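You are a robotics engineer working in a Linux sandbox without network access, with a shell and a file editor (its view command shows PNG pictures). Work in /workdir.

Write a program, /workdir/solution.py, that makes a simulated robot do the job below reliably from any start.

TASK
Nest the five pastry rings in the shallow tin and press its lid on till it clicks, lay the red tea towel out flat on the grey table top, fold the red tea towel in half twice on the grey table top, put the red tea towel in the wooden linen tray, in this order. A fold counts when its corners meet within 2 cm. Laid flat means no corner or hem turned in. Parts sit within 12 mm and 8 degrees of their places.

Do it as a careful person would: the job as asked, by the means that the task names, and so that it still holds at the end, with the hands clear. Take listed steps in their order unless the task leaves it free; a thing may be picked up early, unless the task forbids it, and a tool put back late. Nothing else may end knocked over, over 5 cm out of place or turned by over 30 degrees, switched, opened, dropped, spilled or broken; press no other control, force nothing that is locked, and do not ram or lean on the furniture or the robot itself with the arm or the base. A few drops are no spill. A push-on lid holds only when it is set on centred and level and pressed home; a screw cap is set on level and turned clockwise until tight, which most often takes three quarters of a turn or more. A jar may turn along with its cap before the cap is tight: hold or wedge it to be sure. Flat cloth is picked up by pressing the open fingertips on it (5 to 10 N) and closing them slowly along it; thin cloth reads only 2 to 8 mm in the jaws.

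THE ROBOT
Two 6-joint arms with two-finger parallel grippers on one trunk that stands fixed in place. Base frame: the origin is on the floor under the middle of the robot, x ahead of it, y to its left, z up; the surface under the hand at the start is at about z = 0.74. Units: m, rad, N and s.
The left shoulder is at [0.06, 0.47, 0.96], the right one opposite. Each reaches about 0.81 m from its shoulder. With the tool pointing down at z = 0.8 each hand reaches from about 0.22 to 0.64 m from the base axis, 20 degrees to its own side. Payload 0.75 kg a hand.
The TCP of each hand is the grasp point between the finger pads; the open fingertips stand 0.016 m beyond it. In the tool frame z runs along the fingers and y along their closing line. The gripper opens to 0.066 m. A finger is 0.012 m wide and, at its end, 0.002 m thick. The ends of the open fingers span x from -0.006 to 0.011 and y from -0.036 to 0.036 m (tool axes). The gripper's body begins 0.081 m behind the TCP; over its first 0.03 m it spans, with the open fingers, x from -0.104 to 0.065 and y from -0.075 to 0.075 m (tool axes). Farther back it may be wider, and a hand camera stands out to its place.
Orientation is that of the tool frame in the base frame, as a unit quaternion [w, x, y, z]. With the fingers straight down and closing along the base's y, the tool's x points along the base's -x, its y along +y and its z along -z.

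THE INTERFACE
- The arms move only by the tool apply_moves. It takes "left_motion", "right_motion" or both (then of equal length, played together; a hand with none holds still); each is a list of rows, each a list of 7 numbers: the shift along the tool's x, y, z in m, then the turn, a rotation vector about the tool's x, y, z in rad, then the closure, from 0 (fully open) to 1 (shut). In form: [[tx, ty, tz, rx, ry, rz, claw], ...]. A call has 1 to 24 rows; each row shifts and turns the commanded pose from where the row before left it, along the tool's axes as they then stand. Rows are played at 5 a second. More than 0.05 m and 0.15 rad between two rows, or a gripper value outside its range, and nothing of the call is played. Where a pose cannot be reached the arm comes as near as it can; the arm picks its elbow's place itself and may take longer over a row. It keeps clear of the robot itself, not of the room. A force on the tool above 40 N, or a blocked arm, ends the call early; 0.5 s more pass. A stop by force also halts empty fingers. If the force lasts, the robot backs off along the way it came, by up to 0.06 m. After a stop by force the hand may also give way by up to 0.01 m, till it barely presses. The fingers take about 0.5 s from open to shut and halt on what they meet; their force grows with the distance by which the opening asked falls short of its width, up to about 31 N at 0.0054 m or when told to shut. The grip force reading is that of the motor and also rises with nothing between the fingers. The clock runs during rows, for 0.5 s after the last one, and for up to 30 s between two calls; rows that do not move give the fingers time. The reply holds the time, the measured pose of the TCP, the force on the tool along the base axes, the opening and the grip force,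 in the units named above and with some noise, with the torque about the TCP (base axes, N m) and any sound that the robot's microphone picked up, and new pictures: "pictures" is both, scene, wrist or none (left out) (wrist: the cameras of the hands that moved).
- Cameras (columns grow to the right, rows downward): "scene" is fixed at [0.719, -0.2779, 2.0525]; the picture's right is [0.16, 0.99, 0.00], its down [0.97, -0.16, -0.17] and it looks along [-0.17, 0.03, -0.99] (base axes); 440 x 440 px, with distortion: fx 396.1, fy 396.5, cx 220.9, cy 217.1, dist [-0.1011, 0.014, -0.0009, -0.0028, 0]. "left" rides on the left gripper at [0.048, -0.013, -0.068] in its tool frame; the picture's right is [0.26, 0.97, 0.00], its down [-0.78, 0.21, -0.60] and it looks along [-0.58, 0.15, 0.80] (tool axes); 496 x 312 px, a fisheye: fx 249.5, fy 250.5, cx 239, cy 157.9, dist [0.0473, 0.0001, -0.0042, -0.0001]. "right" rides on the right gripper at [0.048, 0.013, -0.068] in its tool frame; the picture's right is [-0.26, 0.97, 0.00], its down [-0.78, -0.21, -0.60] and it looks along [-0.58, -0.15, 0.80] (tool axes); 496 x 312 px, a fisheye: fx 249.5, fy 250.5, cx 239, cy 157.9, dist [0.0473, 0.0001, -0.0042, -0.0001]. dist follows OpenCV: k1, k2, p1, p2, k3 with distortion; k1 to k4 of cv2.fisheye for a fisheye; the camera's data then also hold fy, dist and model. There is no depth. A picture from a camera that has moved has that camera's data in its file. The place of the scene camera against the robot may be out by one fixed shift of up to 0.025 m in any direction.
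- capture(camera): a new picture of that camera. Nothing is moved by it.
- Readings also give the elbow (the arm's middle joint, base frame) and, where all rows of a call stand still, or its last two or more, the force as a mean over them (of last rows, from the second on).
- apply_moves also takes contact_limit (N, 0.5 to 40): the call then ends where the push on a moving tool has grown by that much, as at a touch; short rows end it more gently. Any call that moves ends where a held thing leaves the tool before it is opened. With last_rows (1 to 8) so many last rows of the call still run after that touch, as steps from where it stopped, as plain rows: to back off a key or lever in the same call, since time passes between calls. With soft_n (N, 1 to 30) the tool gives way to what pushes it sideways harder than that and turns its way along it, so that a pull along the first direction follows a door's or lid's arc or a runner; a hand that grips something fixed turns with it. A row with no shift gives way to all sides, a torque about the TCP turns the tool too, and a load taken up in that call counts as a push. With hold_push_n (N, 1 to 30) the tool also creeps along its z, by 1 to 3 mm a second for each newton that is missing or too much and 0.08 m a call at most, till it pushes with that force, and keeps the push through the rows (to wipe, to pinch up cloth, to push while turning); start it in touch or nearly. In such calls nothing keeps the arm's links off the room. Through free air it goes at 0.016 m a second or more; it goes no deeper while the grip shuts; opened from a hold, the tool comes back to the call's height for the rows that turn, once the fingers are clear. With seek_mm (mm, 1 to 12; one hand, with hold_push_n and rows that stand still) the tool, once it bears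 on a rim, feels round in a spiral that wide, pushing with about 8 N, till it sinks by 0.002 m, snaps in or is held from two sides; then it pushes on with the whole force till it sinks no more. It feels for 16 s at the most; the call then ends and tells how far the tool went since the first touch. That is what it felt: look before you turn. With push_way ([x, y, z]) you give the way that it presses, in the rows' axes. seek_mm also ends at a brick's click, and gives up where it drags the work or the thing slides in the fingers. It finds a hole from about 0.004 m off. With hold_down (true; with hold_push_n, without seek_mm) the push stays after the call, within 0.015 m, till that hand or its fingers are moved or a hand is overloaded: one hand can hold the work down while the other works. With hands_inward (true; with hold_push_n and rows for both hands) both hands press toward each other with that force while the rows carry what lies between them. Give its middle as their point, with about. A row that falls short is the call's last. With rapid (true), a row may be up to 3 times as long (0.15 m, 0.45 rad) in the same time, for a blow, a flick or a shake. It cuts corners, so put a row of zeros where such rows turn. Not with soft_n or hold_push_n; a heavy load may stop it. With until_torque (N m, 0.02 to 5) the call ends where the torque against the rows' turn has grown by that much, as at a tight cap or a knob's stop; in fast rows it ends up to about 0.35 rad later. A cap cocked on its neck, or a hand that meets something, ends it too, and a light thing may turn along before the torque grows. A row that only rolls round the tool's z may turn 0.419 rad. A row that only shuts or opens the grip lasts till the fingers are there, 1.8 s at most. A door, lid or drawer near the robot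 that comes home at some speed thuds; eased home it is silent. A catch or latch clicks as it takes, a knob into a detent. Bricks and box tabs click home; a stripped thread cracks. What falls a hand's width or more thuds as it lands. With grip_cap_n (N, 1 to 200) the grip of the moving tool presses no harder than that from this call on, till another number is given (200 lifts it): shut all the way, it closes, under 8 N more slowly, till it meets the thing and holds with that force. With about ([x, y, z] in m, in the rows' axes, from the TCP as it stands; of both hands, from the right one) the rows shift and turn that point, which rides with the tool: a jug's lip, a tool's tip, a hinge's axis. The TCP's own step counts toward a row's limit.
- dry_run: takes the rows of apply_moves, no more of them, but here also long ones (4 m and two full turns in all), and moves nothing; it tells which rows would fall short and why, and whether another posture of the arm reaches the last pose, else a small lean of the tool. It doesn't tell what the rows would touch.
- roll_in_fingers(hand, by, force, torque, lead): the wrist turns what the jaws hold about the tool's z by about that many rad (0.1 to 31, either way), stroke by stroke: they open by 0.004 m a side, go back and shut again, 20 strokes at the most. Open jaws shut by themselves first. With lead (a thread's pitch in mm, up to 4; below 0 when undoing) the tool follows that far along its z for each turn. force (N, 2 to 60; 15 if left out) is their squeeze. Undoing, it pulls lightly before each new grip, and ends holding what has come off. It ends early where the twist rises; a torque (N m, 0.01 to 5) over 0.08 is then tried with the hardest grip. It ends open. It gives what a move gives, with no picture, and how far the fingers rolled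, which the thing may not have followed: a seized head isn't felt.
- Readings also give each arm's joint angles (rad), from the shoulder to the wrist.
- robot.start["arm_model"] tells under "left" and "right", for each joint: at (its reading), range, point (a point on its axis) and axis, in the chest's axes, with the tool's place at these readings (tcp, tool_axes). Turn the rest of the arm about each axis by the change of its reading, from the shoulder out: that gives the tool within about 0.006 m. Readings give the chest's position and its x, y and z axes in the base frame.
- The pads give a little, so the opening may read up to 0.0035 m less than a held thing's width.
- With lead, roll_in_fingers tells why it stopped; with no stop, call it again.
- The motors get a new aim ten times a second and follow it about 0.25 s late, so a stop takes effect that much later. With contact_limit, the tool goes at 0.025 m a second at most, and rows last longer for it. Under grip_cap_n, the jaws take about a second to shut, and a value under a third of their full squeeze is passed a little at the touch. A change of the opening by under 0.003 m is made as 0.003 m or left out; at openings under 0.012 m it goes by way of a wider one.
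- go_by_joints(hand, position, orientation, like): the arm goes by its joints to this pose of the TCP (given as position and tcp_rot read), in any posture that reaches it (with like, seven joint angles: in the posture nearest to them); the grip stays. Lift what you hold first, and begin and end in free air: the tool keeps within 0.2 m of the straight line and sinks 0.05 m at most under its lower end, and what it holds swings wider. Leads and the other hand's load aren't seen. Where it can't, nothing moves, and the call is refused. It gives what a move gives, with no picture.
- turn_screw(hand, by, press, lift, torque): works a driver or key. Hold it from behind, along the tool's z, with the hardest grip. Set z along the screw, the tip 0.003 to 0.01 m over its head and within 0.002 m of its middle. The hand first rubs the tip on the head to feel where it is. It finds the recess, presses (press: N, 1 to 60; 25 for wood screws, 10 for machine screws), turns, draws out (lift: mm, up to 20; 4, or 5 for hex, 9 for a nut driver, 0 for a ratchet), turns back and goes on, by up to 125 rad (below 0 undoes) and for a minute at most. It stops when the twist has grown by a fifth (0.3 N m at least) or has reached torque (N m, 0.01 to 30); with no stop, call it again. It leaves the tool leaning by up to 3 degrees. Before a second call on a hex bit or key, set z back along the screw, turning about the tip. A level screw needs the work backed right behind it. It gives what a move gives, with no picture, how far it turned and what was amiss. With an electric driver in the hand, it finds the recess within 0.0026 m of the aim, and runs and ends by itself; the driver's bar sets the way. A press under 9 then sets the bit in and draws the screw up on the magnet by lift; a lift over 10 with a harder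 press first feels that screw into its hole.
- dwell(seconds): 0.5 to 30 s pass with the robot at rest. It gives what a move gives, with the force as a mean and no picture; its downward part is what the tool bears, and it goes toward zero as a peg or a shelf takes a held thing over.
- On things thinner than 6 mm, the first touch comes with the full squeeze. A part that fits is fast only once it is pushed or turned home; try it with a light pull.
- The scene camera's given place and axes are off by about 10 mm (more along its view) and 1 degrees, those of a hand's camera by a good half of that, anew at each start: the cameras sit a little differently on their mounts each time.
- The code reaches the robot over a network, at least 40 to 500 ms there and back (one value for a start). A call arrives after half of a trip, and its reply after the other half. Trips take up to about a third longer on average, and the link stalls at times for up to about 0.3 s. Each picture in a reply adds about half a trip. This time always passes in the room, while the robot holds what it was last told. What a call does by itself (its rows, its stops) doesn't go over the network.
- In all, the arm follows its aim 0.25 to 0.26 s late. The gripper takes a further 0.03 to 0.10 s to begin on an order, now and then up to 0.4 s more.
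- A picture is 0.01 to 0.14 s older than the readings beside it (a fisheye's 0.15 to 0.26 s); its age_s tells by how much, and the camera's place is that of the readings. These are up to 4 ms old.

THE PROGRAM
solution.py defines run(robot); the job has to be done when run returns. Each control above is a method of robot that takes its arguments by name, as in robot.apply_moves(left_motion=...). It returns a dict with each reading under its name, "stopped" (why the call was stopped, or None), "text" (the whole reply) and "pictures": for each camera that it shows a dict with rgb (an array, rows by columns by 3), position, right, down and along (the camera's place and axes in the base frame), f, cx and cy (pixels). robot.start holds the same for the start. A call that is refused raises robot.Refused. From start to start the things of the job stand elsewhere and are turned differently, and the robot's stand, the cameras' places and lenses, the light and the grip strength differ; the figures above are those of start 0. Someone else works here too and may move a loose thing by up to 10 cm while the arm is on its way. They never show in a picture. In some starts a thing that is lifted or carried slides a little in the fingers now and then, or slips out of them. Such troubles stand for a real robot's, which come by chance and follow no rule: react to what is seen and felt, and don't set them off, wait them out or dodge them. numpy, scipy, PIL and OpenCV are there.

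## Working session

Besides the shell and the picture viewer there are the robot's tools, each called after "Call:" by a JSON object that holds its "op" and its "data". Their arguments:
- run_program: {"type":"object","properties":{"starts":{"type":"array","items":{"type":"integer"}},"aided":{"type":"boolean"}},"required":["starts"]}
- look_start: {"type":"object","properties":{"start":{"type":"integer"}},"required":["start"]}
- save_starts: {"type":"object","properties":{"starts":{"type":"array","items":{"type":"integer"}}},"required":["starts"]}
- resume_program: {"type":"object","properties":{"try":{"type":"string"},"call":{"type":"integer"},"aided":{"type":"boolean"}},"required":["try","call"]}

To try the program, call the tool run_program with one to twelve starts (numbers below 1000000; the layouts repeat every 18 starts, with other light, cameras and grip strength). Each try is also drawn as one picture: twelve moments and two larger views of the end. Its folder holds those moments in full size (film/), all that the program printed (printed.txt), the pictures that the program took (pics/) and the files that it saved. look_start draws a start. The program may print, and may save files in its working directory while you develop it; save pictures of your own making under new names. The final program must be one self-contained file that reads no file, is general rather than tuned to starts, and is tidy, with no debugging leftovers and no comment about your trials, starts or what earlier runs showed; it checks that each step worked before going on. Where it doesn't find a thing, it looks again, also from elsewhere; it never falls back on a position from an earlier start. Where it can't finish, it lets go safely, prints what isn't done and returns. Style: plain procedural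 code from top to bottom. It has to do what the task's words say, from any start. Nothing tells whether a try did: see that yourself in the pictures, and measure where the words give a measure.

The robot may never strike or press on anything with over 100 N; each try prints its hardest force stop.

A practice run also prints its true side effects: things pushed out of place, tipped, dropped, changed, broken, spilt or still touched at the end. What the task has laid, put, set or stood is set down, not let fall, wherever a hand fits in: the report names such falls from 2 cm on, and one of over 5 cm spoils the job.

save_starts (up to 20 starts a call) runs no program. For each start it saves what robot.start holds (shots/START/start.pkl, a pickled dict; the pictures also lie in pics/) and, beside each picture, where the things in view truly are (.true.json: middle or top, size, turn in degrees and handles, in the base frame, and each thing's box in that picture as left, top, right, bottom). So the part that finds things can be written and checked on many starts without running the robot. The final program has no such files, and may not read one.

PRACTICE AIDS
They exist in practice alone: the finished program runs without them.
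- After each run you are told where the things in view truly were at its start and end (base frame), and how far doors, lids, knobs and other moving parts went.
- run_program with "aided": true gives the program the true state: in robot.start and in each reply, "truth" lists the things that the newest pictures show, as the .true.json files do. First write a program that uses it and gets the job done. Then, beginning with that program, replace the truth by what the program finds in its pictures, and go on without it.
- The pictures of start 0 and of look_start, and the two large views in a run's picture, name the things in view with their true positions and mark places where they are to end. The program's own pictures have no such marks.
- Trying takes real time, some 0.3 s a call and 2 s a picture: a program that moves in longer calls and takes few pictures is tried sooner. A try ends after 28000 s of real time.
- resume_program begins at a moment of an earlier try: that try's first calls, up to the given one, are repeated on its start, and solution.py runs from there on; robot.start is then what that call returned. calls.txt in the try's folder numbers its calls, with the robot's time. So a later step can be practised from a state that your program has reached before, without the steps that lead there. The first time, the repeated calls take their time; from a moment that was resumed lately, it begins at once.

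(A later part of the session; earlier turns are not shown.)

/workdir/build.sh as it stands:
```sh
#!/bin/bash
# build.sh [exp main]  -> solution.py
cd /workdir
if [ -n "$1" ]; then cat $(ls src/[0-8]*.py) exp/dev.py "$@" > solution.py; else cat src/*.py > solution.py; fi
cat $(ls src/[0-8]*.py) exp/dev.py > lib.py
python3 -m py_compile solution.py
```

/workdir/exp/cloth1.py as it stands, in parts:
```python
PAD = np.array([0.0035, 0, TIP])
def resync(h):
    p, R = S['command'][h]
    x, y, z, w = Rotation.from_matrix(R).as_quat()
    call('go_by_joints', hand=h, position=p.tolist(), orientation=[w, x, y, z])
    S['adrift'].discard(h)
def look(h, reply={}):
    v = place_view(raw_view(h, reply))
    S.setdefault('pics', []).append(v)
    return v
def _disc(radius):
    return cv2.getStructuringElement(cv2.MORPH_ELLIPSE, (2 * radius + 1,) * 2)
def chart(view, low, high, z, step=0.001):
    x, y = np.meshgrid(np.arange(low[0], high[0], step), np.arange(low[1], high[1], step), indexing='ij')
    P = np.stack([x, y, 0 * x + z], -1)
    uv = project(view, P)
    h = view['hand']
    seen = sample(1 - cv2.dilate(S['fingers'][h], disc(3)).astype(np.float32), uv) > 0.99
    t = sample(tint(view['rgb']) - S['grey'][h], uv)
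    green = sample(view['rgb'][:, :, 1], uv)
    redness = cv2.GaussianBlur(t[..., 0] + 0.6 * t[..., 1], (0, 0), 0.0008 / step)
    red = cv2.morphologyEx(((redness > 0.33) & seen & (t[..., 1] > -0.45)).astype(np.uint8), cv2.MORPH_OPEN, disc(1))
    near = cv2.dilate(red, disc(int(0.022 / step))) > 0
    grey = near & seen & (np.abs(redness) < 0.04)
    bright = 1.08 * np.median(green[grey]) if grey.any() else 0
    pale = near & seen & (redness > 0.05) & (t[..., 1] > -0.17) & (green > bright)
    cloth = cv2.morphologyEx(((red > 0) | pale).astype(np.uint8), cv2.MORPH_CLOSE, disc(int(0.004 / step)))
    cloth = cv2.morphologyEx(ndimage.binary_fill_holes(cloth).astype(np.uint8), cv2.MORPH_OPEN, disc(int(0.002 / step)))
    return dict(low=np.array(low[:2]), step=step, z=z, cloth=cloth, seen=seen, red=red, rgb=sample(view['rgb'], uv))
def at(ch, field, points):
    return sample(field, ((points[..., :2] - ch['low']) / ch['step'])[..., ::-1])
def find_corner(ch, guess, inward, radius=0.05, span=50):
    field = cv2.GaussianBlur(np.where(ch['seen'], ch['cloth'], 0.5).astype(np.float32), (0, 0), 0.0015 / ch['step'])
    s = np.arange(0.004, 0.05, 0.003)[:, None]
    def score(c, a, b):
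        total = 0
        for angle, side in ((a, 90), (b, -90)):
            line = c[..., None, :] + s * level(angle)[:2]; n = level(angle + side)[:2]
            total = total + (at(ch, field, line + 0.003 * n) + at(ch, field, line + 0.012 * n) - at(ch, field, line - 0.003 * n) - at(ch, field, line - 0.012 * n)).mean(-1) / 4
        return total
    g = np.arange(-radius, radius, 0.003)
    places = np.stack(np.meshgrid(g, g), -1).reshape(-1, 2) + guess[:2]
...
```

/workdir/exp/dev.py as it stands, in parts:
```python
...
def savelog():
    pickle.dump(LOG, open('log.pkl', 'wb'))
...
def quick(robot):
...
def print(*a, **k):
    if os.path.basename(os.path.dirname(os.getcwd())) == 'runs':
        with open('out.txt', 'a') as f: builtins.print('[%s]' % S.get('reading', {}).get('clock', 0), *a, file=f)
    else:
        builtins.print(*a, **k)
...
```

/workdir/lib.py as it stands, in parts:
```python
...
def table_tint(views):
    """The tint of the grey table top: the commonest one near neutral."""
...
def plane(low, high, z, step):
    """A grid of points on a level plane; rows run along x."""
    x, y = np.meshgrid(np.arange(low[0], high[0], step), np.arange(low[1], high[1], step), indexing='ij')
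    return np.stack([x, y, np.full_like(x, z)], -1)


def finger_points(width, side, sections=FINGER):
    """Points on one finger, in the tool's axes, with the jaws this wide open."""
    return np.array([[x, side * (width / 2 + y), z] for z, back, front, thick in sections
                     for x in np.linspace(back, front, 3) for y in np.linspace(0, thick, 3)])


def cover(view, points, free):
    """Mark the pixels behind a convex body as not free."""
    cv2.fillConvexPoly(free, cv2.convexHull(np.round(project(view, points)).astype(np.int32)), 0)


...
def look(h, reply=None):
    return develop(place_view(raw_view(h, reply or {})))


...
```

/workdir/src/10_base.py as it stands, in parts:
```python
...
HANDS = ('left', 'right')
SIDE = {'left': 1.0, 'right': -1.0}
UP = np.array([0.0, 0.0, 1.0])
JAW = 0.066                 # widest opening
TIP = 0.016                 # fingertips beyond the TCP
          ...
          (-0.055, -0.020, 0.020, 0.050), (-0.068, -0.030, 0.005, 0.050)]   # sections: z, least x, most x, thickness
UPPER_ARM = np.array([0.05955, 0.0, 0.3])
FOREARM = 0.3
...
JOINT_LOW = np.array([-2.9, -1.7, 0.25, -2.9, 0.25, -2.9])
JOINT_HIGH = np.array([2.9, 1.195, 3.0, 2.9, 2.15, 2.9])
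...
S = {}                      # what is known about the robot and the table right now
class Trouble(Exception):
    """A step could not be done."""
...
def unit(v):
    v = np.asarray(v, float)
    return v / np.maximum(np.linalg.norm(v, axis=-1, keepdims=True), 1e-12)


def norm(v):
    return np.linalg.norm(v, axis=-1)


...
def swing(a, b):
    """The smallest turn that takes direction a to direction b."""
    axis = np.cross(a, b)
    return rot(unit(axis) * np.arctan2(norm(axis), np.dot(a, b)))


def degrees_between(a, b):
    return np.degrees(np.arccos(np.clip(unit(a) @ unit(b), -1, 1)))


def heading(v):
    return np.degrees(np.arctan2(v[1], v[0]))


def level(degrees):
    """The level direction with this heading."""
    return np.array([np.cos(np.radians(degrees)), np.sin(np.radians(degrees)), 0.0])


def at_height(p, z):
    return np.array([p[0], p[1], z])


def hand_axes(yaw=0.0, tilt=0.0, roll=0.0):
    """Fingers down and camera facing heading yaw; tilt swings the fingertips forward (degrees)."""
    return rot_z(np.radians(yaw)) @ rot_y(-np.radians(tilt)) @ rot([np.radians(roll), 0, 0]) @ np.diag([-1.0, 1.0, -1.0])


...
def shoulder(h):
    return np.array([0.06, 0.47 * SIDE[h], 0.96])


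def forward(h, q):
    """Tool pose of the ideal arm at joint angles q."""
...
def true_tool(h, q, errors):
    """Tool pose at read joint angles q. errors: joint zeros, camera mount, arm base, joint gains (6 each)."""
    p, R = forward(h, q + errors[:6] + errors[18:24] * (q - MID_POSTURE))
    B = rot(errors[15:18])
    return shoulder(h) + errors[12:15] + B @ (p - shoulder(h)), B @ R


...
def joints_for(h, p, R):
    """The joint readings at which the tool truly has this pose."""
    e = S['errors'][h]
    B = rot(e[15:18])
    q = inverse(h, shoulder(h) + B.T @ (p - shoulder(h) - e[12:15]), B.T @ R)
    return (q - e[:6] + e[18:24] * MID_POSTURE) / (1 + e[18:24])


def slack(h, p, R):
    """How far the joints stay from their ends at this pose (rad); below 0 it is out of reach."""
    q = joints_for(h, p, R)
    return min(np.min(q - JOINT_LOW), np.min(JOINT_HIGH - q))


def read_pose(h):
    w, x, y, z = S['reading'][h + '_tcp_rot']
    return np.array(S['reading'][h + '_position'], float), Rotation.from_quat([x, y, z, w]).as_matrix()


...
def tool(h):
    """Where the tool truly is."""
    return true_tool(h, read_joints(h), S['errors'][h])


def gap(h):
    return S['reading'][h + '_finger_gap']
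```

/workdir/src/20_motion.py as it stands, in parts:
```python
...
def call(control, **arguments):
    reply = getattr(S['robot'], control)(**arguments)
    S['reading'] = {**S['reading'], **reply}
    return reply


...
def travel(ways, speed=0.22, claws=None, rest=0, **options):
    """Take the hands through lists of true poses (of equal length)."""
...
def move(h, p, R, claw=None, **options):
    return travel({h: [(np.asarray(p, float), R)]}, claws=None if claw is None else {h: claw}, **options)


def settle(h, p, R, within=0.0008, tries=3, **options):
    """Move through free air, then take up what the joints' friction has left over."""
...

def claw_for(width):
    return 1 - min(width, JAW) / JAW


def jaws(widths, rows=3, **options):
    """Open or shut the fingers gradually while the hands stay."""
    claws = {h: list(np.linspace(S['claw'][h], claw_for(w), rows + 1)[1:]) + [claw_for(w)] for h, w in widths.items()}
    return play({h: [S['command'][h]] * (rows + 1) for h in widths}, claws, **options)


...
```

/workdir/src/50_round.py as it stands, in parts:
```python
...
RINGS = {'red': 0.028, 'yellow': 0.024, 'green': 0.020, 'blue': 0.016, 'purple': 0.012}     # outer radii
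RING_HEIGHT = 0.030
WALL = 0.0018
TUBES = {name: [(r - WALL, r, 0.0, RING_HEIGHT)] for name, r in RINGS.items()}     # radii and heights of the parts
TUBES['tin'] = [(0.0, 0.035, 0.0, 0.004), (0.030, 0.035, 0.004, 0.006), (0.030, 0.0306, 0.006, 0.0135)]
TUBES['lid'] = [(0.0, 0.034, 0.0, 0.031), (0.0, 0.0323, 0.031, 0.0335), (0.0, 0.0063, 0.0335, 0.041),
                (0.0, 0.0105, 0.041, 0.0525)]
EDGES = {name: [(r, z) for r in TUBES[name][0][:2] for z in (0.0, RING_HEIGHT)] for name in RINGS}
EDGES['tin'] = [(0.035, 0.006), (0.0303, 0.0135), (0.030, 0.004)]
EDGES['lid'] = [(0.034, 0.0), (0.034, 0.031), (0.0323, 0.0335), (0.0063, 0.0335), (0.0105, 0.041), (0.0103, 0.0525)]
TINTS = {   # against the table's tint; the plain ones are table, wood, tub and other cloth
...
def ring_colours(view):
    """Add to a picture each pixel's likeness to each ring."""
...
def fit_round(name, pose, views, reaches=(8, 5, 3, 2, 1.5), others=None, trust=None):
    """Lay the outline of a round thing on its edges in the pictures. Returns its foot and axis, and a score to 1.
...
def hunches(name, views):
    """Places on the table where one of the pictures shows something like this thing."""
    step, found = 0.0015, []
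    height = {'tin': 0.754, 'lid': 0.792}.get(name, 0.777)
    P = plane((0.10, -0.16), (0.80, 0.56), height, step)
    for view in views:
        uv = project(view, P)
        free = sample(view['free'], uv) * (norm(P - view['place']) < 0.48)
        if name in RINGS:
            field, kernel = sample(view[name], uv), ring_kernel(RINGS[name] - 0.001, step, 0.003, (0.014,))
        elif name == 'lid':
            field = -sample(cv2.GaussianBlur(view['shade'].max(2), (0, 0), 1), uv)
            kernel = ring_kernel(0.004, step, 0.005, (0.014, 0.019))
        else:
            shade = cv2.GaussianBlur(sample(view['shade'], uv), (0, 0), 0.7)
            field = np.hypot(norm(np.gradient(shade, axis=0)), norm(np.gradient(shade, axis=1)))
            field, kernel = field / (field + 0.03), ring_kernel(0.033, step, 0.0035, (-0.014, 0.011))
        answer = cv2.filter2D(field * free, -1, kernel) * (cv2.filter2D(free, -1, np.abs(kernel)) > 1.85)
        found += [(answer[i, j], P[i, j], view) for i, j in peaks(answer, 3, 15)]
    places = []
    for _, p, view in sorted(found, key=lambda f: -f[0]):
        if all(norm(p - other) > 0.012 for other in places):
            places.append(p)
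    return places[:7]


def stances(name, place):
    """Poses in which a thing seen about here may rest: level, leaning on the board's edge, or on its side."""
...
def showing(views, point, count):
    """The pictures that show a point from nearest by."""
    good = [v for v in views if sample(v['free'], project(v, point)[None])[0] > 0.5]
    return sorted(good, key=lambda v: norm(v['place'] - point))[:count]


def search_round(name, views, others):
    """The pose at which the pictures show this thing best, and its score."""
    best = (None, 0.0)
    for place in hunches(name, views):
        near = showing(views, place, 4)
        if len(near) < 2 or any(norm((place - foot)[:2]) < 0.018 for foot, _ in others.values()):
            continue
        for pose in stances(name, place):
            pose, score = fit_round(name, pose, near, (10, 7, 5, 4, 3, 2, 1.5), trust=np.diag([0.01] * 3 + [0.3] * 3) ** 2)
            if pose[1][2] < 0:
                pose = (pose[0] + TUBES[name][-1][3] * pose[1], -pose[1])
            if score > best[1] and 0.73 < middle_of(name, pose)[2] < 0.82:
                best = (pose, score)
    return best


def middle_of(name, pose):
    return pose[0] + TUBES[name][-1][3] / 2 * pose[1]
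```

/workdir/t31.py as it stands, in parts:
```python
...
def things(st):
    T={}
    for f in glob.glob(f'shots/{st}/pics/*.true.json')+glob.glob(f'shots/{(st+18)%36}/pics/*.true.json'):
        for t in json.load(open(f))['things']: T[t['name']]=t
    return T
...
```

```bash
cd /workdir && python3 - <<'E'
s=open('src/50_round.py').read()
s=s.replace('WALL = 0.0018','WALL = 0.002')
s=s.replace("EDGES = {name: [(r, z) for r in TUBES[name][0][:2] for z in (0.0, RING_HEIGHT)] for name in RINGS}",
"EDGES = {name: [(r - 0.0003, 0.0), (r - WALL, 0.0), (r, RING_HEIGHT), (r - WALL, RING_HEIGHT)]\n         for name, r in RINGS.items()}")
s=s.replace("(0.0, 0.0105, 0.041, 0.0525)]","(0.0, 0.011, 0.0415, 0.0523)]").replace("0.0335, 0.041),","0.0335, 0.0415),")
s=s.replace("[(0.034, 0.0), (0.034, 0.031), (0.0323, 0.0335), (0.0063, 0.0335), (0.0105, 0.041), (0.0103, 0.0525)]","[(0.034, 0.0), (0.034, 0.031), (0.0323, 0.0335), (0.0063, 0.0335), (0.011, 0.0415), (0.0108, 0.0523)]")
a=s.index("def search_round"); b=s.index("def middle_of")
s=s[:a]+'''def best_stance(name, place, views, others):
    """The best fit of a thing seen about this place, whichever way it rests."""
    trust = np.diag([0.01] * 3 + [0.3] * 3) ** 2
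    rough = [fit_round(name, pose, views, (10, 7, 5, 3), others, trust) for pose in stances(name, place)]
    fine = [fit_round(name, pose, views, (4, 3, 2, 1.5), others, trust) for pose, _ in sorted(rough, key=second)[-3:]]
    pose, score = max(fine, key=second)
    if pose[1][2] < 0:
        pose = (pose[0] + TUBES[name][-1][3] * pose[1], -pose[1])
    return pose, score * (0.73 < middle_of(name, pose)[2] < 0.83)


def second(pair):
    return pair[1]


def search_round(name, views, others):
    """The pose at which the pictures show this thing best, and its score."""
    best = (None, 0.0)
    for place in hunches(name, views):
        near = showing(views, place, 4)
        if len(near) > 1 and (name in RINGS or all(norm((place - foot)[:2]) > 0.025 for foot, _ in others.values())):
            best = max(best, best_stance(name, place, near, others), key=second)
        if best[1] > SURE:
            break
    return best


'''+s[b:]
s=s.replace("WALL = 0.002\n","WALL = 0.002\nSEEN, SURE = 0.33, 0.52     # scores of a fit\n")
s=s.replace("P = plane((0.10, -0.16), (0.80, 0.56), height, step)","P = plane((0.12, -0.16), (0.80, 0.56), height, step)")
s=s.replace("(cv2.filter2D(free, -1, np.abs(kernel)) > 1.85)","(cv2.filter2D(free, -1, np.abs(kernel)) > 1.85)\n        answer[P[..., 0] < 0.18] = 0")
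open('src/50_round.py','w').write(s)

s=open('src/10_base.py').read()
s=s.replace('''    """How far the joints stay from their ends at this pose (rad); below 0 it is out of reach."""
    q = joints_for(h, p, R)
    return min(np.min(q - JOINT_LOW), np.min(JOINT_HIGH - q))
''','''    """How far the joints stay from their ends (rad) and the gripper from the trunk (0.1 m); below 0 is out of reach."""
    q = joints_for(h, p, R)
    p, R = forward(h, q)
    body = p + GRIPPER @ R.T
    return min(np.min(q - JOINT_LOW), np.min(JOINT_HIGH - q), 10 * np.min(np.max(body[:, ::2] - TRUNK, axis=1)))
''')
s=s.replace('''UPPER_ARM = ''','''GRIPPER = np.array([[x, side * y, -0.081] for x, y in ((0.072, 0.04), (0.02, 0.078), (-0.045, 0.05)) for side in (-1, 1)])
TRUNK = np.array([0.162, 0.91])     # front and top of the platform that the arms stand on
UPPER_ARM = ''',1)
open('src/10_base.py','w').write(s)

s=open('src/20_motion.py').read()
s=s.replace('''def claw_for(width):''','''def resync(h):
    """Bring the robot's aim and ours together again after a move that fell short."""
    p, R = read_pose(h)
    x, y, z, w = Rotation.from_matrix(R).as_quat()
    try:
        call('go_by_joints', hand=h, position=p.tolist(), orientation=[w, x, y, z])
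    except S['robot'].Refused:
        pass
    S['command'][h] = (p, R)
    S['adrift'].discard(h)


def raised(pose, height):
    return at_height(pose[0], max(pose[0][2], height)), pose[1]


def route(h, start, goal):
    """Poses from start to goal, straight in the joints so that none passes its end, and without a dip."""
    a, b = joints_for(h, *start), joints_for(h, *goal)
    steps = np.linspace(0, 1, int(np.abs(b - a).max() / 0.15) + 2)[1:]
    low = min(start[0][2], goal[0][2])
    return [raised(true_tool(h, a + t * (b - a), S['errors'][h]), low) for t in steps]


def fly(h, goal, height, claw=None, **options):
    """Go up to a safe height, across, and down to the goal."""
    if h in S['adrift']:
        resync(h)
    start, end = raised(tool(h), height), raised(goal, height)
    poses = [start] * int(start[0][2] > tool(h)[0][2] + 0.003) + route(h, start, end) + [goal] * int(goal[0][2] < height)
    return travel({h: poses}, claws=None if claw is None else {h: claw}, **options)


def handiest(h, choices):
    """Of choices (cost, tool axes, places to be reached with them), the axes that suit the arm best."""
    best = (np.inf, None)
    for cost, R, places in sorted(choices, key=lambda choice: choice[0]):
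        if cost >= best[0]:
            break
        room = min(slack(h, p, R) for p in places)
        cost += 15 * max(0.0, 0.14 - room) + 50 * max(0.0, 0.04 - room)
        if cost < best[0] and room > 0:
            best = (cost, R)
    if best[1] is None:
        raise Trouble('a place is out of reach')
    return best[1]


def press_down(h, p, R, force):
    """Lower the aim below this pose until the tool bears so many newtons more than in free air."""
    give = 0.0002 + 0.003 * norm((p - shoulder(h))[:2]) ** 2
    aim = p + 0.002 * UP
    for _ in range(10):
        move(h, aim, R, speed=0.07)
        missing = force + 3.5 - S['reading'][h + '_contact_force'][2]
        if missing < 1.5 or h in S['adrift']:
            break
        aim = aim - UP * min(missing * give, 0.008)
    return aim


def claw_for(width):''')
open('src/20_motion.py','w').write(s)
E
cat > src/60_nest.py <<'E'


# ---------------------------------------------------------------- nesting the rings and closing the tin

ARM = 'left'                # the arm on whose side they lie
PAD_X = 0.0035              # the middle of the finger pads in the tool's x
ABOVE_ALL = 0.86            # a height of the TCP at which a held thing clears the others
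TIN_FLOOR = 0.004
OVERVIEW = [(0.27, 0.29, -10, -25), (0.29, 0.10, -60, -20), (0.47, 0.10, -40, -5), (0.47, 0.30, -10, -5)]


def viewing(h, point, R, distance):
    """Where the TCP is when its camera sees this point well, just above the fingers."""
    return point - R @ (S['mount'][h][0] + distance * unit([-0.47, 0.1 * SIDE[h], 0.88]))


def held_pose(view=None):
    p, R = view['tool'] if view else tool(ARM)
    return p + R @ S['held'][1], R @ S['held'][2]


def picture(reply=None):
    """A picture from the working hand; what that hand holds is masked."""
    view = ring_colours(look(ARM, reply))
    view['with held'] = view['free'].copy()
    if S['held']:
        foot, axis = held_pose(view)
        a = np.linspace(0, 2 * np.pi, 32)
        _, r, low, high = TUBES[S['held'][0]][0]
        hull = np.concatenate([np.c_[(r + 0.001) * np.cos(a), (r + 0.001) * np.sin(a), z + 0 * a] for z in (low, high)])
        cover(view, foot + hull @ swing(UP, axis).T, view['free'])
    return view


def fly_and_look(pose, height=ABOVE_ALL, **options):
    return picture(fly(ARM, pose, height, rest=2, pictures='wrist', **options))


def overview(shift=0.0):
    views = []
    for x, y, yaw, tilt in OVERVIEW:
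        R = hand_axes(yaw + 500 * shift, tilt)
        views.append(fly_and_look((viewing(ARM, np.array([x + abs(shift), y + shift, 0.75]), R, 0.27), R)))
    return views


def others_than(*names):
    held = S['held'][:1] if S['held'] else ()
    return {name: pose for name, pose in S['things'].items() if name not in names + held}


def note(name, pose):
    """Keep where a thing is; the rings in the tin go along with it."""
    if name == 'tin' and name in S['things']:
        for ring in filter(nested, RINGS):
            S['things'][ring] = (S['things'][ring][0] + pose[0] - S['things'][name][0], pose[1])
    S['things'][name] = pose


def nested(name):
    if name not in S['things'] or 'tin' not in S['things'] or S['held'] and S['held'][0] == name:
        return False
    (foot, axis), (base, up) = S['things'][name], S['things']['tin']
    return (norm((foot - base)[:2]) < 0.011 and abs(foot[2] - base[2] - TIN_FLOOR) < 0.0045
            and degrees_between(axis, up) < 7)


def find(name, views=None):
    """Search the table for a thing, from several sets of places if need be."""
    inside = [ring for ring in RINGS if nested(ring)] if name == 'tin' else []
    for shift in (0.0, 0.04, -0.04):
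        views = views or overview(shift)
        if inside:
            pose, score = search_round(inside[0], views, {})
            if score > SEEN:
                pose = fit_round(name, (pose[0] - TIN_FLOOR * UP, UP), showing(views, pose[0], 4), (5, 3, 2),
                                 {inside[0]: pose}, np.diag([0.002] * 3 + [0.02] * 3) ** 2)[0]
        else:
            pose, score = search_round(name, views, others_than(name))
        print('find', name, score, pose)
        if score > SEEN:
            return note(name, pose)
        views = None
    raise Trouble(f'the {name} part was not found')


def close_look(point, turn, distance):
    """A picture of a point from near by, with the hand turned from the arm's own heading by about this much."""
    yaw = heading(point - shoulder(ARM)) + turn
    choices = []
    for more in (0, -20, 20, -40, 40, -70, 70):
        for tilt in range(-30, 46, 10):
            R = hand_axes(yaw + more, tilt)
            p = viewing(ARM, point, R, distance)
            choices.append((abs(more) / 40 + abs(tilt - 5) / 30, R, [raised((p, R), 0.835)[0], at_height(p, ABOVE_ALL)]))
    R = handiest(ARM, choices)
    return fly_and_look(raised((viewing(ARM, point, R, distance), R), 0.835), 0.835, claw=0)


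def inspect(name):
    """Look at a thing from two sides, near by; search for it anew if it is not where it was."""
    for _ in range(4):
        place = middle_of(name, S['things'][name])
        views = [close_look(place, turn, 0.15 if name == 'lid' else 0.14) for turn in (40, -10)]
        others = others_than(name)
        pose, score = fit_round(name, S['things'][name], views, (12, 8, 5, 4, 3, 2, 1.5), others)
        if score < SURE:
            pose, score = max((pose, score), best_stance(name, middle_of(name, pose), views, others), key=second)
        latest = fit_round(name, pose, views[-1:], (1.5,), others)[1]
        trace('inspect', name, pose, score, views, latest)
        if min(score, latest) > SEEN:
            note(name, pose)
            return views
        find(name)
    raise Trouble(f'the {name} part could not be seen clearly')


def finger_room(name, p, R, width):
    """How far the open fingers and the gripper at this pose stay from the other things."""
    points = p + np.r_[finger_points(width, 1), finger_points(width, -1), GRIPPER - 0.015 * unit(GRIPPER) * UP] @ R.T
    room = 1.0
    for other, (foot, axis) in others_than(name).items():
        along = (points - foot) @ axis
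        across = norm(points - foot - along[:, None] * axis)
        room = min(room, np.min(np.maximum(across - TUBES[other][0][1], along - TUBES[other][-1][3])))
    return room


def take(name, choices, width, size):
    """Grip a thing in the best of these ways (cost, TCP, axes) and lift it. True if it is in the hand."""
    back = 0.03
    ranked = [(cost + 300 * max(0.0, 0.006 - finger_room(name, p, R, width)), R,
               [p, p - back * R[:, 2], at_height(p, ABOVE_ALL)]) for cost, p, R in choices]
    R = handiest(ARM, ranked)
    p = next(p for _, p, axes in choices if axes is R)
    foot, axis = S['things'][name]
    out = axis if axis[2] > 0.7 else UP
    fly(ARM, (p + back * out, R), 0.835, claw=claw_for(width))
    settle(ARM, p + 0.014 * out, R, within=0.0012, tries=2)
    settle(ARM, p, R, within=0.0012, tries=2, speed=0.05)
    p, R = tool(ARM)
    jaws({ARM: size + 0.002}, rows=2)
    jaws({ARM: 0.0}, rows=1)
    print('take', name, 'gap', gap(ARM), S['reading'][ARM + '_grip_force'], 'tilt', degrees_between(-R[:, 2], axis))
    travel({ARM: [(p + 0.015 * out, R), (at_height(p, ABOVE_ALL), R)]}, speed=0.12)
    if not holding(size):
        jaws({ARM: JAW}, rows=1)
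        return False
    S['held'] = (name, R.T @ (foot - p), R.T @ axis)
    return True


def holding(size):
    return size - 0.0055 < gap(ARM) < size + 0.004


def top_grips(name, height, beyond):
    """Grips across a thing's axis at this height, the fingertips reaching so far past it."""
    foot, axis = S['things'][name]
    point, lean = foot + height * axis, swing(UP, axis)
    choices = []
    for turn in range(-105, 106, 15):
        for tilt in range(-30, 50, 5):
            R = lean @ hand_axes(heading(point - shoulder(ARM)) + turn, tilt)
            choices.append((abs(turn) / 200 + abs(tilt) / 25, point - R @ [PAD_X, 0, TIP - beyond], R))
    return choices


def measure_held(view, reaches=(10, 6, 4, 3, 2, 1.5)):
    """Find in a picture how the thing sits in the hand. True if it is there."""
    name, (p, R) = S['held'][0], view['tool']
    turned = block_diag(R, R)
    trust = turned @ np.diag([0.004, 0.002, 0.003, 0.04, 0.2, 0.1]) ** 2 @ turned.T
    (foot, axis), score = fit_round(name, held_pose(view), [dict(view, free=view['with held'])], reaches, trust=trust)
    trace('held', name, (foot, axis), score, [view], R.T @ (foot - p), R.T @ axis)
    S['held'] = (name, R.T @ (foot - p), R.T @ axis)
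    return score > SEEN


def upright(foot, yaw):
    """The tool pose at which the held thing stands level with its foot here."""
    R = hand_axes(yaw)
    R = swing(R @ S['held'][2], UP) @ R
    return foot - R @ S['held'][1], R


def placing_yaw(foot):
    """The heading with which the hand best sets the held thing down here."""
    own = heading(foot - shoulder(ARM))
    choices = []
    for turn in range(-120, 121, 10):
        p, R = upright(foot, own + turn)
        choices.append((abs(turn) / 90, R, [p, p + 0.06 * UP]))
    R = handiest(ARM, choices)
    return own + range(-120, 121, 10)[[choice[1] is R for choice in choices].index(True)]


def measure_target(name, views, reaches):
    """Find the tin, or a ring in it, anew in these pictures. True if it is there."""
    trust = np.diag([0.004, 0.004, 0.0007, 0.01, 0.01, 0.01]) ** 2
    others = others_than(name, 'lid')
    pose, score = fit_round(name, (S['things'][name][0], UP), views, reaches, others, trust)
    trace('target', name, pose, score, views)
    if score > SEEN:
        note(name, pose)
    return score > SEEN


def let_go(width):
    jaws({ARM: width}, rows=2)
    S['things'][S['held'][0]] = held_pose()
    S['held'] = None


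def insert(name, target):
    """Lower the held ring into the tin or the next larger ring, by sight, and let it go."""
    size, blocked = 2 * RINGS[name], 0
    for _ in range(6):
        floor = S['things']['tin'][0][2] + TIN_FLOOR
        rim = S['things'][target][0][2] + TUBES[target][-1][3]
        yaw = placing_yaw(at_height(S['things'][target][0], floor))
        view = fly_and_look(upright(at_height(S['things'][target][0], rim + 0.03) + 0.012 * level(yaw), yaw))
        if not (holding(size) and (measure_held(view) or measure_held(view, (25, 16, 10, 6, 4, 3, 2, 1.5)))):
            break
        if not measure_target(target, [picture_again(view)], (14, 9, 6, 4, 3, 2, 1.5)):
            find('tin')
            continue
        for _ in range(4):
            view = picture(settle(ARM, *upright(at_height(S['things'][target][0], rim + 0.005), yaw), within=1, speed=0.07, rest=1, pictures='wrist'))
            there = measure_held(view, (5, 3, 2, 1.5)) and measure_target(target, [view], (4, 3, 2, 1.5))
            off = norm((held_pose()[0] - S['things'][target][0])[:2])
            print('off', off)
            if not there or off < 0.0012:
                break
        if not there:
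            continue
        rim = S['things'][target][0][2] + TUBES[target][-1][3]
        p, R = upright(at_height(S['things'][target][0], floor + 0.001), yaw)
        lowest = min((p + np.r_[finger_points(size, 1), finger_points(size, -1)] @ R.T)[:, 2])
        low = floor + 0.001 + max(0.0, rim + 0.002 - lowest)
        for z in (rim + 0.002, rim - 0.002, (rim + low) / 2 - 0.002, low):
            reply = settle(ARM, *upright(at_height(S['things'][target][0], z), yaw), within=1, speed=0.04, pictures='wrist' if z == low else None)
            print('down', ((held_pose()[0] - at_height(S['things'][target][0], z)) * 1000).round(1), S['reading'][ARM + '_contact_force'])
        measure_held(picture(reply), (8, 5, 3, 2, 1.5))
        foot, axis = held_pose()
        if foot[2] < min(low + 0.004, rim - 0.004) and degrees_between(axis, UP) < 7:
            let_go(size + 0.008)
            S['things'][name] = (at_height(foot, floor), UP)
            return
        print('blocked')
    if S['held'] and not holding(size):
        S['held'] = None


def picture_again(view):
    return view


def nest_rings():
    order = list(RINGS)
    for _ in range(12):
        name = next((ring for ring in order if not nested(ring)), None)
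        if name is None:
            return
        inspect(name)
        if nested(name):
            continue
        size = 2 * RINGS[name]
        if take(name, top_grips(name, RING_HEIGHT - 0.0045, 0.0045), min(JAW, size + 0.016), size):
            insert(name, (['tin'] + order)[order.index(name)])
            if S['held']:
                raise Trouble('stuck')
            p, R = tool(ARM)
            view = picture(move(ARM, p + 0.04 * UP, R, claw=0, rest=1, pictures='wrist'))
            pose, score = fit_round(name, S['things'][name], [view], (10, 6, 4, 3, 2, 1.5), others_than(name), np.diag([0.004, 0.004, 0.003, 0.1, 0.1, 0.1]) ** 2)
            trace('check', name, pose, score, [view])
            note(name, pose)
    raise Trouble('the rings would not nest')
E
cat >> exp/dev.py <<'E'
def tname(n): return {'tin':'shallow tin','lid':'deep tin lid'}.get(n,n+' pastry ring')
def trace(what, name, pose, score, views, *more):
    T = {t['name']: t for t in S['reading'].get('truth', [])}.get(tname(name))
    print(what, name, 'score %.2f' % score, 'foot', (pose[0] * 1000).round(1), 'tilt %.1f' % degrees_between(pose[1], UP), '' if T is None else 'true %s %s' % (((middle_of(name, pose) - T['centre']) * 1000).round(), T['tilt']), *more)
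    S.setdefault('trace', []).append(dict(what=what, name=name, pose=pose, score=score, clock=S['reading']['clock'], others=others_than(name), held=S['held'], views=[{k: v[k] for k in v if k not in ('tint', 'shade', 'free', 'with held', *RINGS)} for v in views]))
def save(name='state'):
    slim = lambda v: {k: v[k] for k in v if k not in ('tint', 'shade', 'free', 'with held', *RINGS)}
    pickle.dump({k: ([slim(x) for x in v] if k in ('views', 'pics', 'over') else v) for k, v in S.items() if k != 'robot'}, open(name + '.pkl', 'wb'))
    print('saved', name, 'at call', S.get('n'), 'clock', S['reading']['clock'])
E
cat > exp/e42.py <<'E'
import traceback
def run(robot):
    quick(robot); S['held'] = None; S['things'] = {}
    S['grey'] = {h: table_tint([v for v in S['views'] if v['hand'] == h]) for h in HANDS}
    try:
        fly('right', (np.array([0.3, -0.35, 1.0]), hand_axes(20)), 1.0, claw=0)
        views = S['over'] = overview()
        for name in ('lid', *RINGS, 'tin'): find(name, views)
        inspect('tin')
        nest_rings()
    except Exception:
        print(traceback.format_exc())
    save(); savelog()
E
./build.sh exp/e42.py
```

```text
(no output)
```

Call:
{"op": "run_program", "data": {"starts": [37,39,52], "aided": true}}

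```text
start 37: the program ran to its end; ended at 232 s after 117 calls; force stops 0; side effects: none; picture: runs/065_start37/film.png
truly, at the start (base frame, m): shallow tin middle [0.378, 0.142, 0.759], turned -90.0 degrees; purple pastry ring middle [0.481, 0.174, 0.767], turned -34.0 degrees; blue pastry ring middle [0.491, 0.275, 0.767], turned 20.0 degrees; green pastry ring middle [0.259, 0.188, 0.767], turned 95.0 degrees; yellow pastry ring middle [0.355, 0.245, 0.767], turned -156.0 degrees; red pastry ring middle [0.512, 0.09, 0.762], turned 91.0 degrees; deep tin lid middle [0.641, 0.168, 0.773], turned 68.0 degrees; red tea towel middle [0.437, -0.121, 0.757], its own corners [[0.315, -0.047, 0.77], [0.35, -0.241, 0.741], [0.578, -0.209, 0.755], [0.561, -0.054, 0.741]], 25% lying open; grey table top top [0.598, -0.123, 0.74], turned -90.0 degrees; linen tray top [0.438, -0.451, 0.746], turned -74.0 degrees; pastry board middle [0.378, 0.187, 0.746], turned -90.0 degrees; wooden linen tray middle [0.438, -0.451, 0.757], turned -74.0 degrees
truly, at the end (base frame, m): shallow tin middle [0.377, 0.142, 0.759], turned -91.0 degrees; purple pastry ring middle [0.377, 0.142, 0.771], turned -45.0 degrees; blue pastry ring middle [0.377, 0.142, 0.771], turned -2.0 degrees; green pastry ring middle [0.378, 0.142, 0.771], turned 105.0 degrees; yellow pastry ring middle [0.378, 0.142, 0.771], turned 135.0 degrees; red pastry ring middle [0.377, 0.142, 0.771], turned 65.0 degrees; deep tin lid middle [0.641, 0.168, 0.773], turned 68.0 degrees; red tea towel middle [0.437, -0.121, 0.757], its own corners [[0.315, -0.047, 0.77], [0.35, -0.241, 0.741], [0.578, -0.209, 0.755], [0.561, -0.054, 0.741]], 25% lying open; grey table top top [0.598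, -0.123, 0.74], turned -90.0 degrees; linen tray top [0.438, -0.451, 0.746], turned -74.0 degrees; pastry board middle [0.378, 0.187, 0.746], turned -90.0 degrees; wooden coaster middle [0.585, 0.177, 0.744], turned -87.0 degrees; wooden linen tray middle [0.438, -0.451, 0.757], turned -74.0 degrees; blue washing tub middle [0.618, 0.393, 0.772], turned -90.0 degrees

start 39: the program ran to its end; ended at 43 s after 13 calls; force stops 0; side effects: none; picture: runs/065_start39/film.png
truly, at the start (base frame, m): shallow tin middle [0.328, 0.092, 0.759], turned -90.0 degrees; purple pastry ring middle [0.382, 0.162, 0.767], turned -27.0 degrees; blue pastry ring middle [0.212, 0.119, 0.767], turned -48.0 degrees; green pastry ring middle [0.258, 0.227, 0.767], turned -80.0 degrees; yellow pastry ring middle [0.219, 0.047, 0.767], turned -6.0 degrees; red pastry ring middle [0.341, 0.226, 0.767], turned 83.0 degrees; deep tin lid middle [0.55, 0.166, 0.773], turned -95.0 degrees; red tea towel middle [0.387, -0.171, 0.757], its own corners [[0.265, -0.097, 0.77], [0.3, -0.291, 0.741], [0.526, -0.248, 0.761], [0.511, -0.104, 0.741]], 24% lying open; grey table top top [0.548, -0.173, 0.74], turned -90.0 degrees; linen tray top [0.4, -0.418, 0.746], turned -78.0 degrees; pastry board middle [0.328, 0.137, 0.746], turned -90.0 degrees; wooden linen tray middle [0.4, -0.418, 0.757], turned -78.0 degrees; wooden coaster middle [0.588, 0.133, 0.744], turned -73.0 degrees; blue washing tub middle [0.568, 0.342, 0.772], turned -90.0 degrees
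truly, at the end (base frame, m): shallow tin middle [0.328, 0.092, 0.759], turned -90.0 degrees; purple pastry ring middle [0.382, 0.162, 0.767], turned -27.0 degrees; blue pastry ring middle [0.212, 0.119, 0.767], turned -48.0 degrees; green pastry ring middle [0.258, 0.227, 0.767], turned -80.0 degrees; yellow pastry ring middle [0.219, 0.047, 0.767], turned -6.0 degrees; red pastry ring middle [0.341, 0.226, 0.767], turned 83.0 degrees; deep tin lid middle [0.55, 0.166, 0.773], turned -95.0 degrees; red tea towel middle [0.387, -0.171, 0.757], its own corners [[0.265, -0.097, 0.77], [0.3, -0.291, 0.741], [0.526, -0.248, 0.761], [0.511, -0.104, 0.741]], 24% lying open; grey table top top [0.548, -0.173, 0.74], turned -90.0 degrees; linen tray top [0.4, -0.418, 0.746], turned -78.0 degrees; blue washing tub middle [0.568, 0.342, 0.772], turned -90.0 degrees; pastry board middle [0.328, 0.137, 0.746], turned -90.0 degrees; wooden coaster middle [0.588, 0.133, 0.744], turned -73.0 degrees; wooden linen tray middle [0.4, -0.418, 0.757], turned -78.0 degrees

start 52: the program ran to its end; ended at 230 s after 113 calls; force stops 0; side effects: none; picture: runs/065_start52/film.png
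truly, at the start (base frame, m): shallow tin middle [0.333, 0.114, 0.759], turned -31.0 degrees; purple pastry ring middle [0.502, 0.229, 0.767], turned 110.0 degrees; blue pastry ring middle [0.247, 0.171, 0.767], turned 131.0 degrees; green pastry ring middle [0.288, 0.285, 0.762], turned -79.0 degrees; yellow pastry ring middle [0.371, 0.253, 0.767], turned -59.0 degrees; red pastry ring middle [0.43, 0.143, 0.767], turned 97.0 degrees; deep tin lid middle [0.596, 0.162, 0.774], turned 77.0 degrees; red tea towel middle [0.437, -0.121, 0.757], its own corners [[0.315, -0.047, 0.77], [0.35, -0.241, 0.741], [0.578, -0.209, 0.755], [0.561, -0.054, 0.741]], 25% lying open; grey table top top [0.598, -0.123, 0.74], turned -90.0 degrees; linen tray top [0.458, -0.398, 0.746], turned -73.0 degrees; pastry board middle [0.368, 0.168, 0.746], turned -95.0 degrees; wooden coaster middle [0.635, 0.17, 0.744], turned -125.0 degrees
truly, at the end (base frame, m): shallow tin middle [0.332, 0.114, 0.759], turned -32.0 degrees; purple pastry ring middle [0.334, 0.114, 0.771], turned 87.0 degrees; blue pastry ring middle [0.334, 0.113, 0.771], turned 137.0 degrees; green pastry ring middle [0.333, 0.112, 0.771], turned -95.0 degrees; yellow pastry ring middle [0.333, 0.114, 0.771], turned -2.0 degrees; red pastry ring middle [0.332, 0.114, 0.771], turned 87.0 degrees; deep tin lid middle [0.596, 0.162, 0.774], turned 77.0 degrees; red tea towel middle [0.437, -0.121, 0.757], its own corners [[0.315, -0.047, 0.77], [0.35, -0.241, 0.741], [0.578, -0.209, 0.755], [0.561, -0.054, 0.741]], 25% lying open; grey table top top [0.598, -0.123, 0.74], turned -90.0 degrees; linen tray top [0.458, -0.398, 0.746], turned -73.0 degrees; pastry board middle [0.368, 0.168, 0.746], turned -95.0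 degrees; wooden linen tray middle [0.458, -0.398, 0.757], turned -73.0 degrees; wooden coaster middle [0.635, 0.17, 0.744], turned -125.0 degrees; blue washing tub middle [0.636, 0.382, 0.772], turned -94.0 degrees
```

```bash
cd /workdir; cut -c1-170 runs/065_start37/out.txt | head -70; tail -qn4 runs/065_start{39,52}/out.txt
```

```text
[13.2] find lid 0.3879311 (array([0.3496, 0.2479, 0.7455]), array([ 0.0104, -0.3825,  0.9239]))
[13.2] find red 0.32828662 (array([ 0.3454, -0.0589,  0.7673]), array([ 0.1056, -0.9926,  0.06  ]))
[26.2] find red 0.7503561 (array([0.515 , 0.0867, 0.7443]), array([ 0.1739, -0.2109,  0.9619]))
[26.2] find yellow 0.65517133 (array([0.3594, 0.2406, 0.7513]), array([0.0699, 0.0222, 0.9973]))
[26.2] find green 0.10142813 (array([0.2523, 0.1658, 0.7591]), array([-0.9595, -0.2747,  0.0624]))
[39.2] find green 0.5115566 (array([0.2641, 0.1849, 0.7534]), array([-0.0122,  0.0044,  0.9999]))
[39.2] find blue 0.54686993 (array([0.4982, 0.272 , 0.7492]), array([ 0.0015, -0.1032,  0.9947]))
[39.2] find purple 0.61135197 (array([0.4881, 0.1684, 0.7491]), array([-0.0498,  0.0025,  0.9988]))
[39.2] find tin 0.6285282 (array([0.3828, 0.1371, 0.7496]), array([-0.0059, -0.0076,  1.    ]))
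[47.7] inspect tin score 0.60 foot [382.8 137.4 751.6] tilt 0.6 true [ 5. -5. -1.] 0 0.6279906
[54.4] inspect red score 0.65 foot [514.4  87.8 747.1] tilt 15.7 true [ 5. -5. -0.] 15 0.64642465
[64.6] take red gap 0.0546 33.1 tilt 23.998209603396496
[69.6] held red score 0.66 foot [387.5 126.9 798.4] tilt 1.7 true [ 5. -5.  0.] 1 [0.01   0.0008 0.029 ] [-0.387  -0.0074 -0.922 ]
[69.6] target tin score 0.63 foot [382.9 137.6 751.3] tilt 0.1 true [ 5. -4. -1.] 0
[71.4] held red score 0.69 foot [383.3 135.8 773.5] tilt 1.0 true [ 5. -5. -0.] 1 [0.01   0.001  0.0295] [-0.3973 -0.0187 -0.9175]
[71.4] target tin score 0.55 foot [383.  137.  751.5] tilt 0.1 true [ 5. -5. -1.] 0
[71.4] off 0.0007995536704408138
[72.6] down [-1.2 -1.2  1.4] [-5.6, 3.3, 1.7]
[74.2] down [0.7 0.1 0.3] [0.8, -1.8, 2.1]
[75.6] down [-0.8 -0.8  0.3] [2.0, 0.2, 2.1]
[76.9] down [-0.6 -0.5  0.1] [-6.2, 3.4, 3.3]
[76.9] held red score 0.74 foot [382.9 135.3 756.8] tilt 5.5 true [ 7. -8. -0.] 1 [0.009  0.0007 0.0297] [-0.4789 -0.0208 -0.8776]
[80.1] check red score 0.74 foot [382.9 136.6 755.5] tilt 0.6 true [ 6. -5. -1.] 0
[87.2] inspect yellow score 0.63 foot [360.  240.6 753.2] tilt 1.9 true [ 5. -4.  1.] 0 0.5649785
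[97.0] take yellow gap 0.0468 33.4 tilt 0.1589009124634276
[102.5] held yellow score 0.57 foot [393.7 130.5 812.9] tilt 2.2 true [ 5. -5. -0.] 2 [-0.0002  0.0008  0.0375] [ 0.0492 -0.0102 -0.9987]
[102.5] target red score 0.71 foot [382.4 137.4 755.5] tilt 0.0 true [ 5. -5. -0.] 0
[104.4] held yellow score 0.55 foot [382.2 138.2 789.8] tilt 1.2 true [ 4. -5.  1.] 1 [0.0004 0.0001 0.0374] [ 0.0368  0.0048 -0.9993]
[104.4] target red score 0.69 foot [382.3 137.5 755.6] tilt 0.1 true [ 5. -5. -0.] 0
[104.4] off 0.0008699561169613489
[105.8] down [1.9 0.1 3. ] [7.3, -7.5, -3.4]
[107.6] down [-1.6  1.3 -1.6] [-0.1, 0.4, 2.1]
[108.9] down [-0.5  0.5 -0.3] [-6.4, 7.1, 2.4]
[110.3] down [ 0.7 -0.5  0.5] [1.4, -0.6, 2.6]
[110.3] held yellow score 0.38 foot [384.6 136.5 766.5] tilt 2.1 true [ 5. -5. -1.] 0 [-0.001   0.0008  0.0379] [ 0.072   0.0044 -0.9974]
[113.3] check yellow score 0.58 foot [383.6 136.9 758. ] tilt 2.2 true [ 5. -5.  2.] 0
[119.2] inspect green score 0.51 foot [263.7 184.9 753.9] tilt 0.3 true [ 5. -3.  2.] 0 0.48866805
[126.8] take green gap 0.0384 32.8 tilt 0.09378658203570213
[131.1] held green score 0.55 foot [391.1 131.9 811. ] tilt 1.3 true [ 5. -5.  1.] 1 [0.0036 0.0007 0.038 ] [ 0.0267 -0.015  -0.9995]
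[131.1] target yellow score 0.56 foot [383.2 137.2 758.2] tilt 0.0 true [ 5. -5.  2.] 0
[132.9] held green score 0.49 foot [381.7 138.7 788.9] tilt 2.0 true [ 5. -5.  1.] 2 [0.0043 0.0008 0.0379] [ 0.0016 -0.0151 -0.9999]
[132.9] target yellow score 0.42 foot [382.8 137.5 758.2] tilt 0.1 true [ 5. -5.  2.] 0
[132.9] off 0.0015250488788121218
[134.6] held green score 0.45 foot [384.7 137.5 795.6] tilt 1.4 true [ 5. -4.  1.] 0 [0.0039 0.0008 0.0379] [ 0.0197 -0.0177 -0.9996]
[134.6] target yellow score 0.61 foot [382.7 137.4 758.3] tilt 0.1 true [ 5. -5.  2.] 0
[134.6] off 0.0018241291055255222
[136.0] held green score 0.55 foot [382.2 136.6 794.4] tilt 0.8 true [ 5. -5.  0.] 1 [0.0042 0.0008 0.0379] [ 0.0041 -0.0149 -0.9999]
[136.0] target yellow score 0.61 foot [382.9 137.3 758.4] tilt 0.0 true [ 5. -5.  2.] 0
[136.0] off 0.0011299689278593888
[137.3] down [0.9 1.1 1. ] [7.4, -6.7, -2.3]
[138.8] down [ 0.8 -0.9 -0.1] [0.9, -0.7, 2.8]
[140.2] down [-2.1  1.5 -2.1] [-4.2, 5.9, 1.3]
[141.3] down [0.2 0.2 0.3] [-1.0, 1.3, 3.1]
[141.3] held green score 0.42 foot [380.9 138.9 771.1] tilt 4.1 true [ 4. -4.  2.] 1 [0.0071 0.     0.036 ] [-0.0615 -0.0036 -0.9981]
[144.3] check green score 0.61 foot [383.2 137.8 758. ] tilt 1.6 true [ 5. -4.  2.] 0
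[151.1] inspect blue score 0.47 foot [497.4 271.4 750.2] tilt 4.0 true [ 6. -5. -2.] 0 0.45870897
[160.9] take blue gap 0.0312 33.4 tilt 0.363600990831449
[165.4] held blue score 0.45 foot [394.1 129.7 820.2] tilt 3.9 true [ 7. -5. -2.] 4 [0.0009 0.0002 0.0362] [ 0.0673  0.0165 -0.9976]
[165.4] target green score 0.35 foot [382.  138.6 758.1] tilt 0.1 true [ 4. -3.  2.] 0
[167.3] held blue score 0.51 foot [381.8 141.5 794.7] tilt 2.5 true [ 5. -5. -0.] 3 [ 0.0025 -0.0008  0.0354] [ 0.0264  0.045  -0.9986]
[167.3] target green score 0.37 foot [382.2 138.6 758.1] tilt 0.0 true [ 4. -3.  2.] 0
[167.3] off 0.003085675668489361
[168.7] held blue score 0.43 foot [383.7 138.2 794.2] tilt 1.0 true [ 6. -5. -1.] 1 [ 0.0023 -0.0008  0.0351] [ 0.0375  0.0525 -0.9979]
[168.7] target green score 0.35 foot [382.6 138.8 758.2] tilt 0.0 true [ 5. -3.  2.] 0
[168.7] off 0.001266921246710766
[170.2] held blue score 0.50 foot [383.5 138.7 793.3] tilt 0.4 true [ 6. -5. -1.] 1 [ 0.0025 -0.0009  0.0352] [ 0.0316  0.0564 -0.9979]
[170.2] target green score 0.33 foot [382.3 138.8 758.3] tilt 0.0 true [ 4. -3.  2.] 0
[170.2] off 0.0007578425761115712
[172.2] held blue score 0.54 foot [389.5 133.2 816.2] tilt 1.5 true [ 5. -6.  0.] 1 [ 0.0018 -0.0009  0.0348] [ 0.0644  0.0471 -0.9968]
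[172.2] target green score 0.28 foot [381.3 138.8 758.2] tilt 0.1 true [ 3. -3.  2.] 0
    raise Trouble(f'the {name} part was not found')
<run_path>.Trouble: the yellow part was not found

[42.5] saved state at call 13 clock 42.5
[226.1] down [-0.2  1.6 -1.6] [-1.0, 0.9, 1.8]
[226.1] held purple score 0.22 foot [337.8 118.8 766.7] tilt 0.2 true [ 4.  5. -0.] 1 [0.0048 0.0003 0.0373] [-0.0288 -0.0055 -0.9996]
[229.3] check purple score 0.44 foot [337.3 118.6 757.8] tilt 0.3 true [3. 5. 2.] 0
[229.3] saved state at call 113 clock 229.3
```

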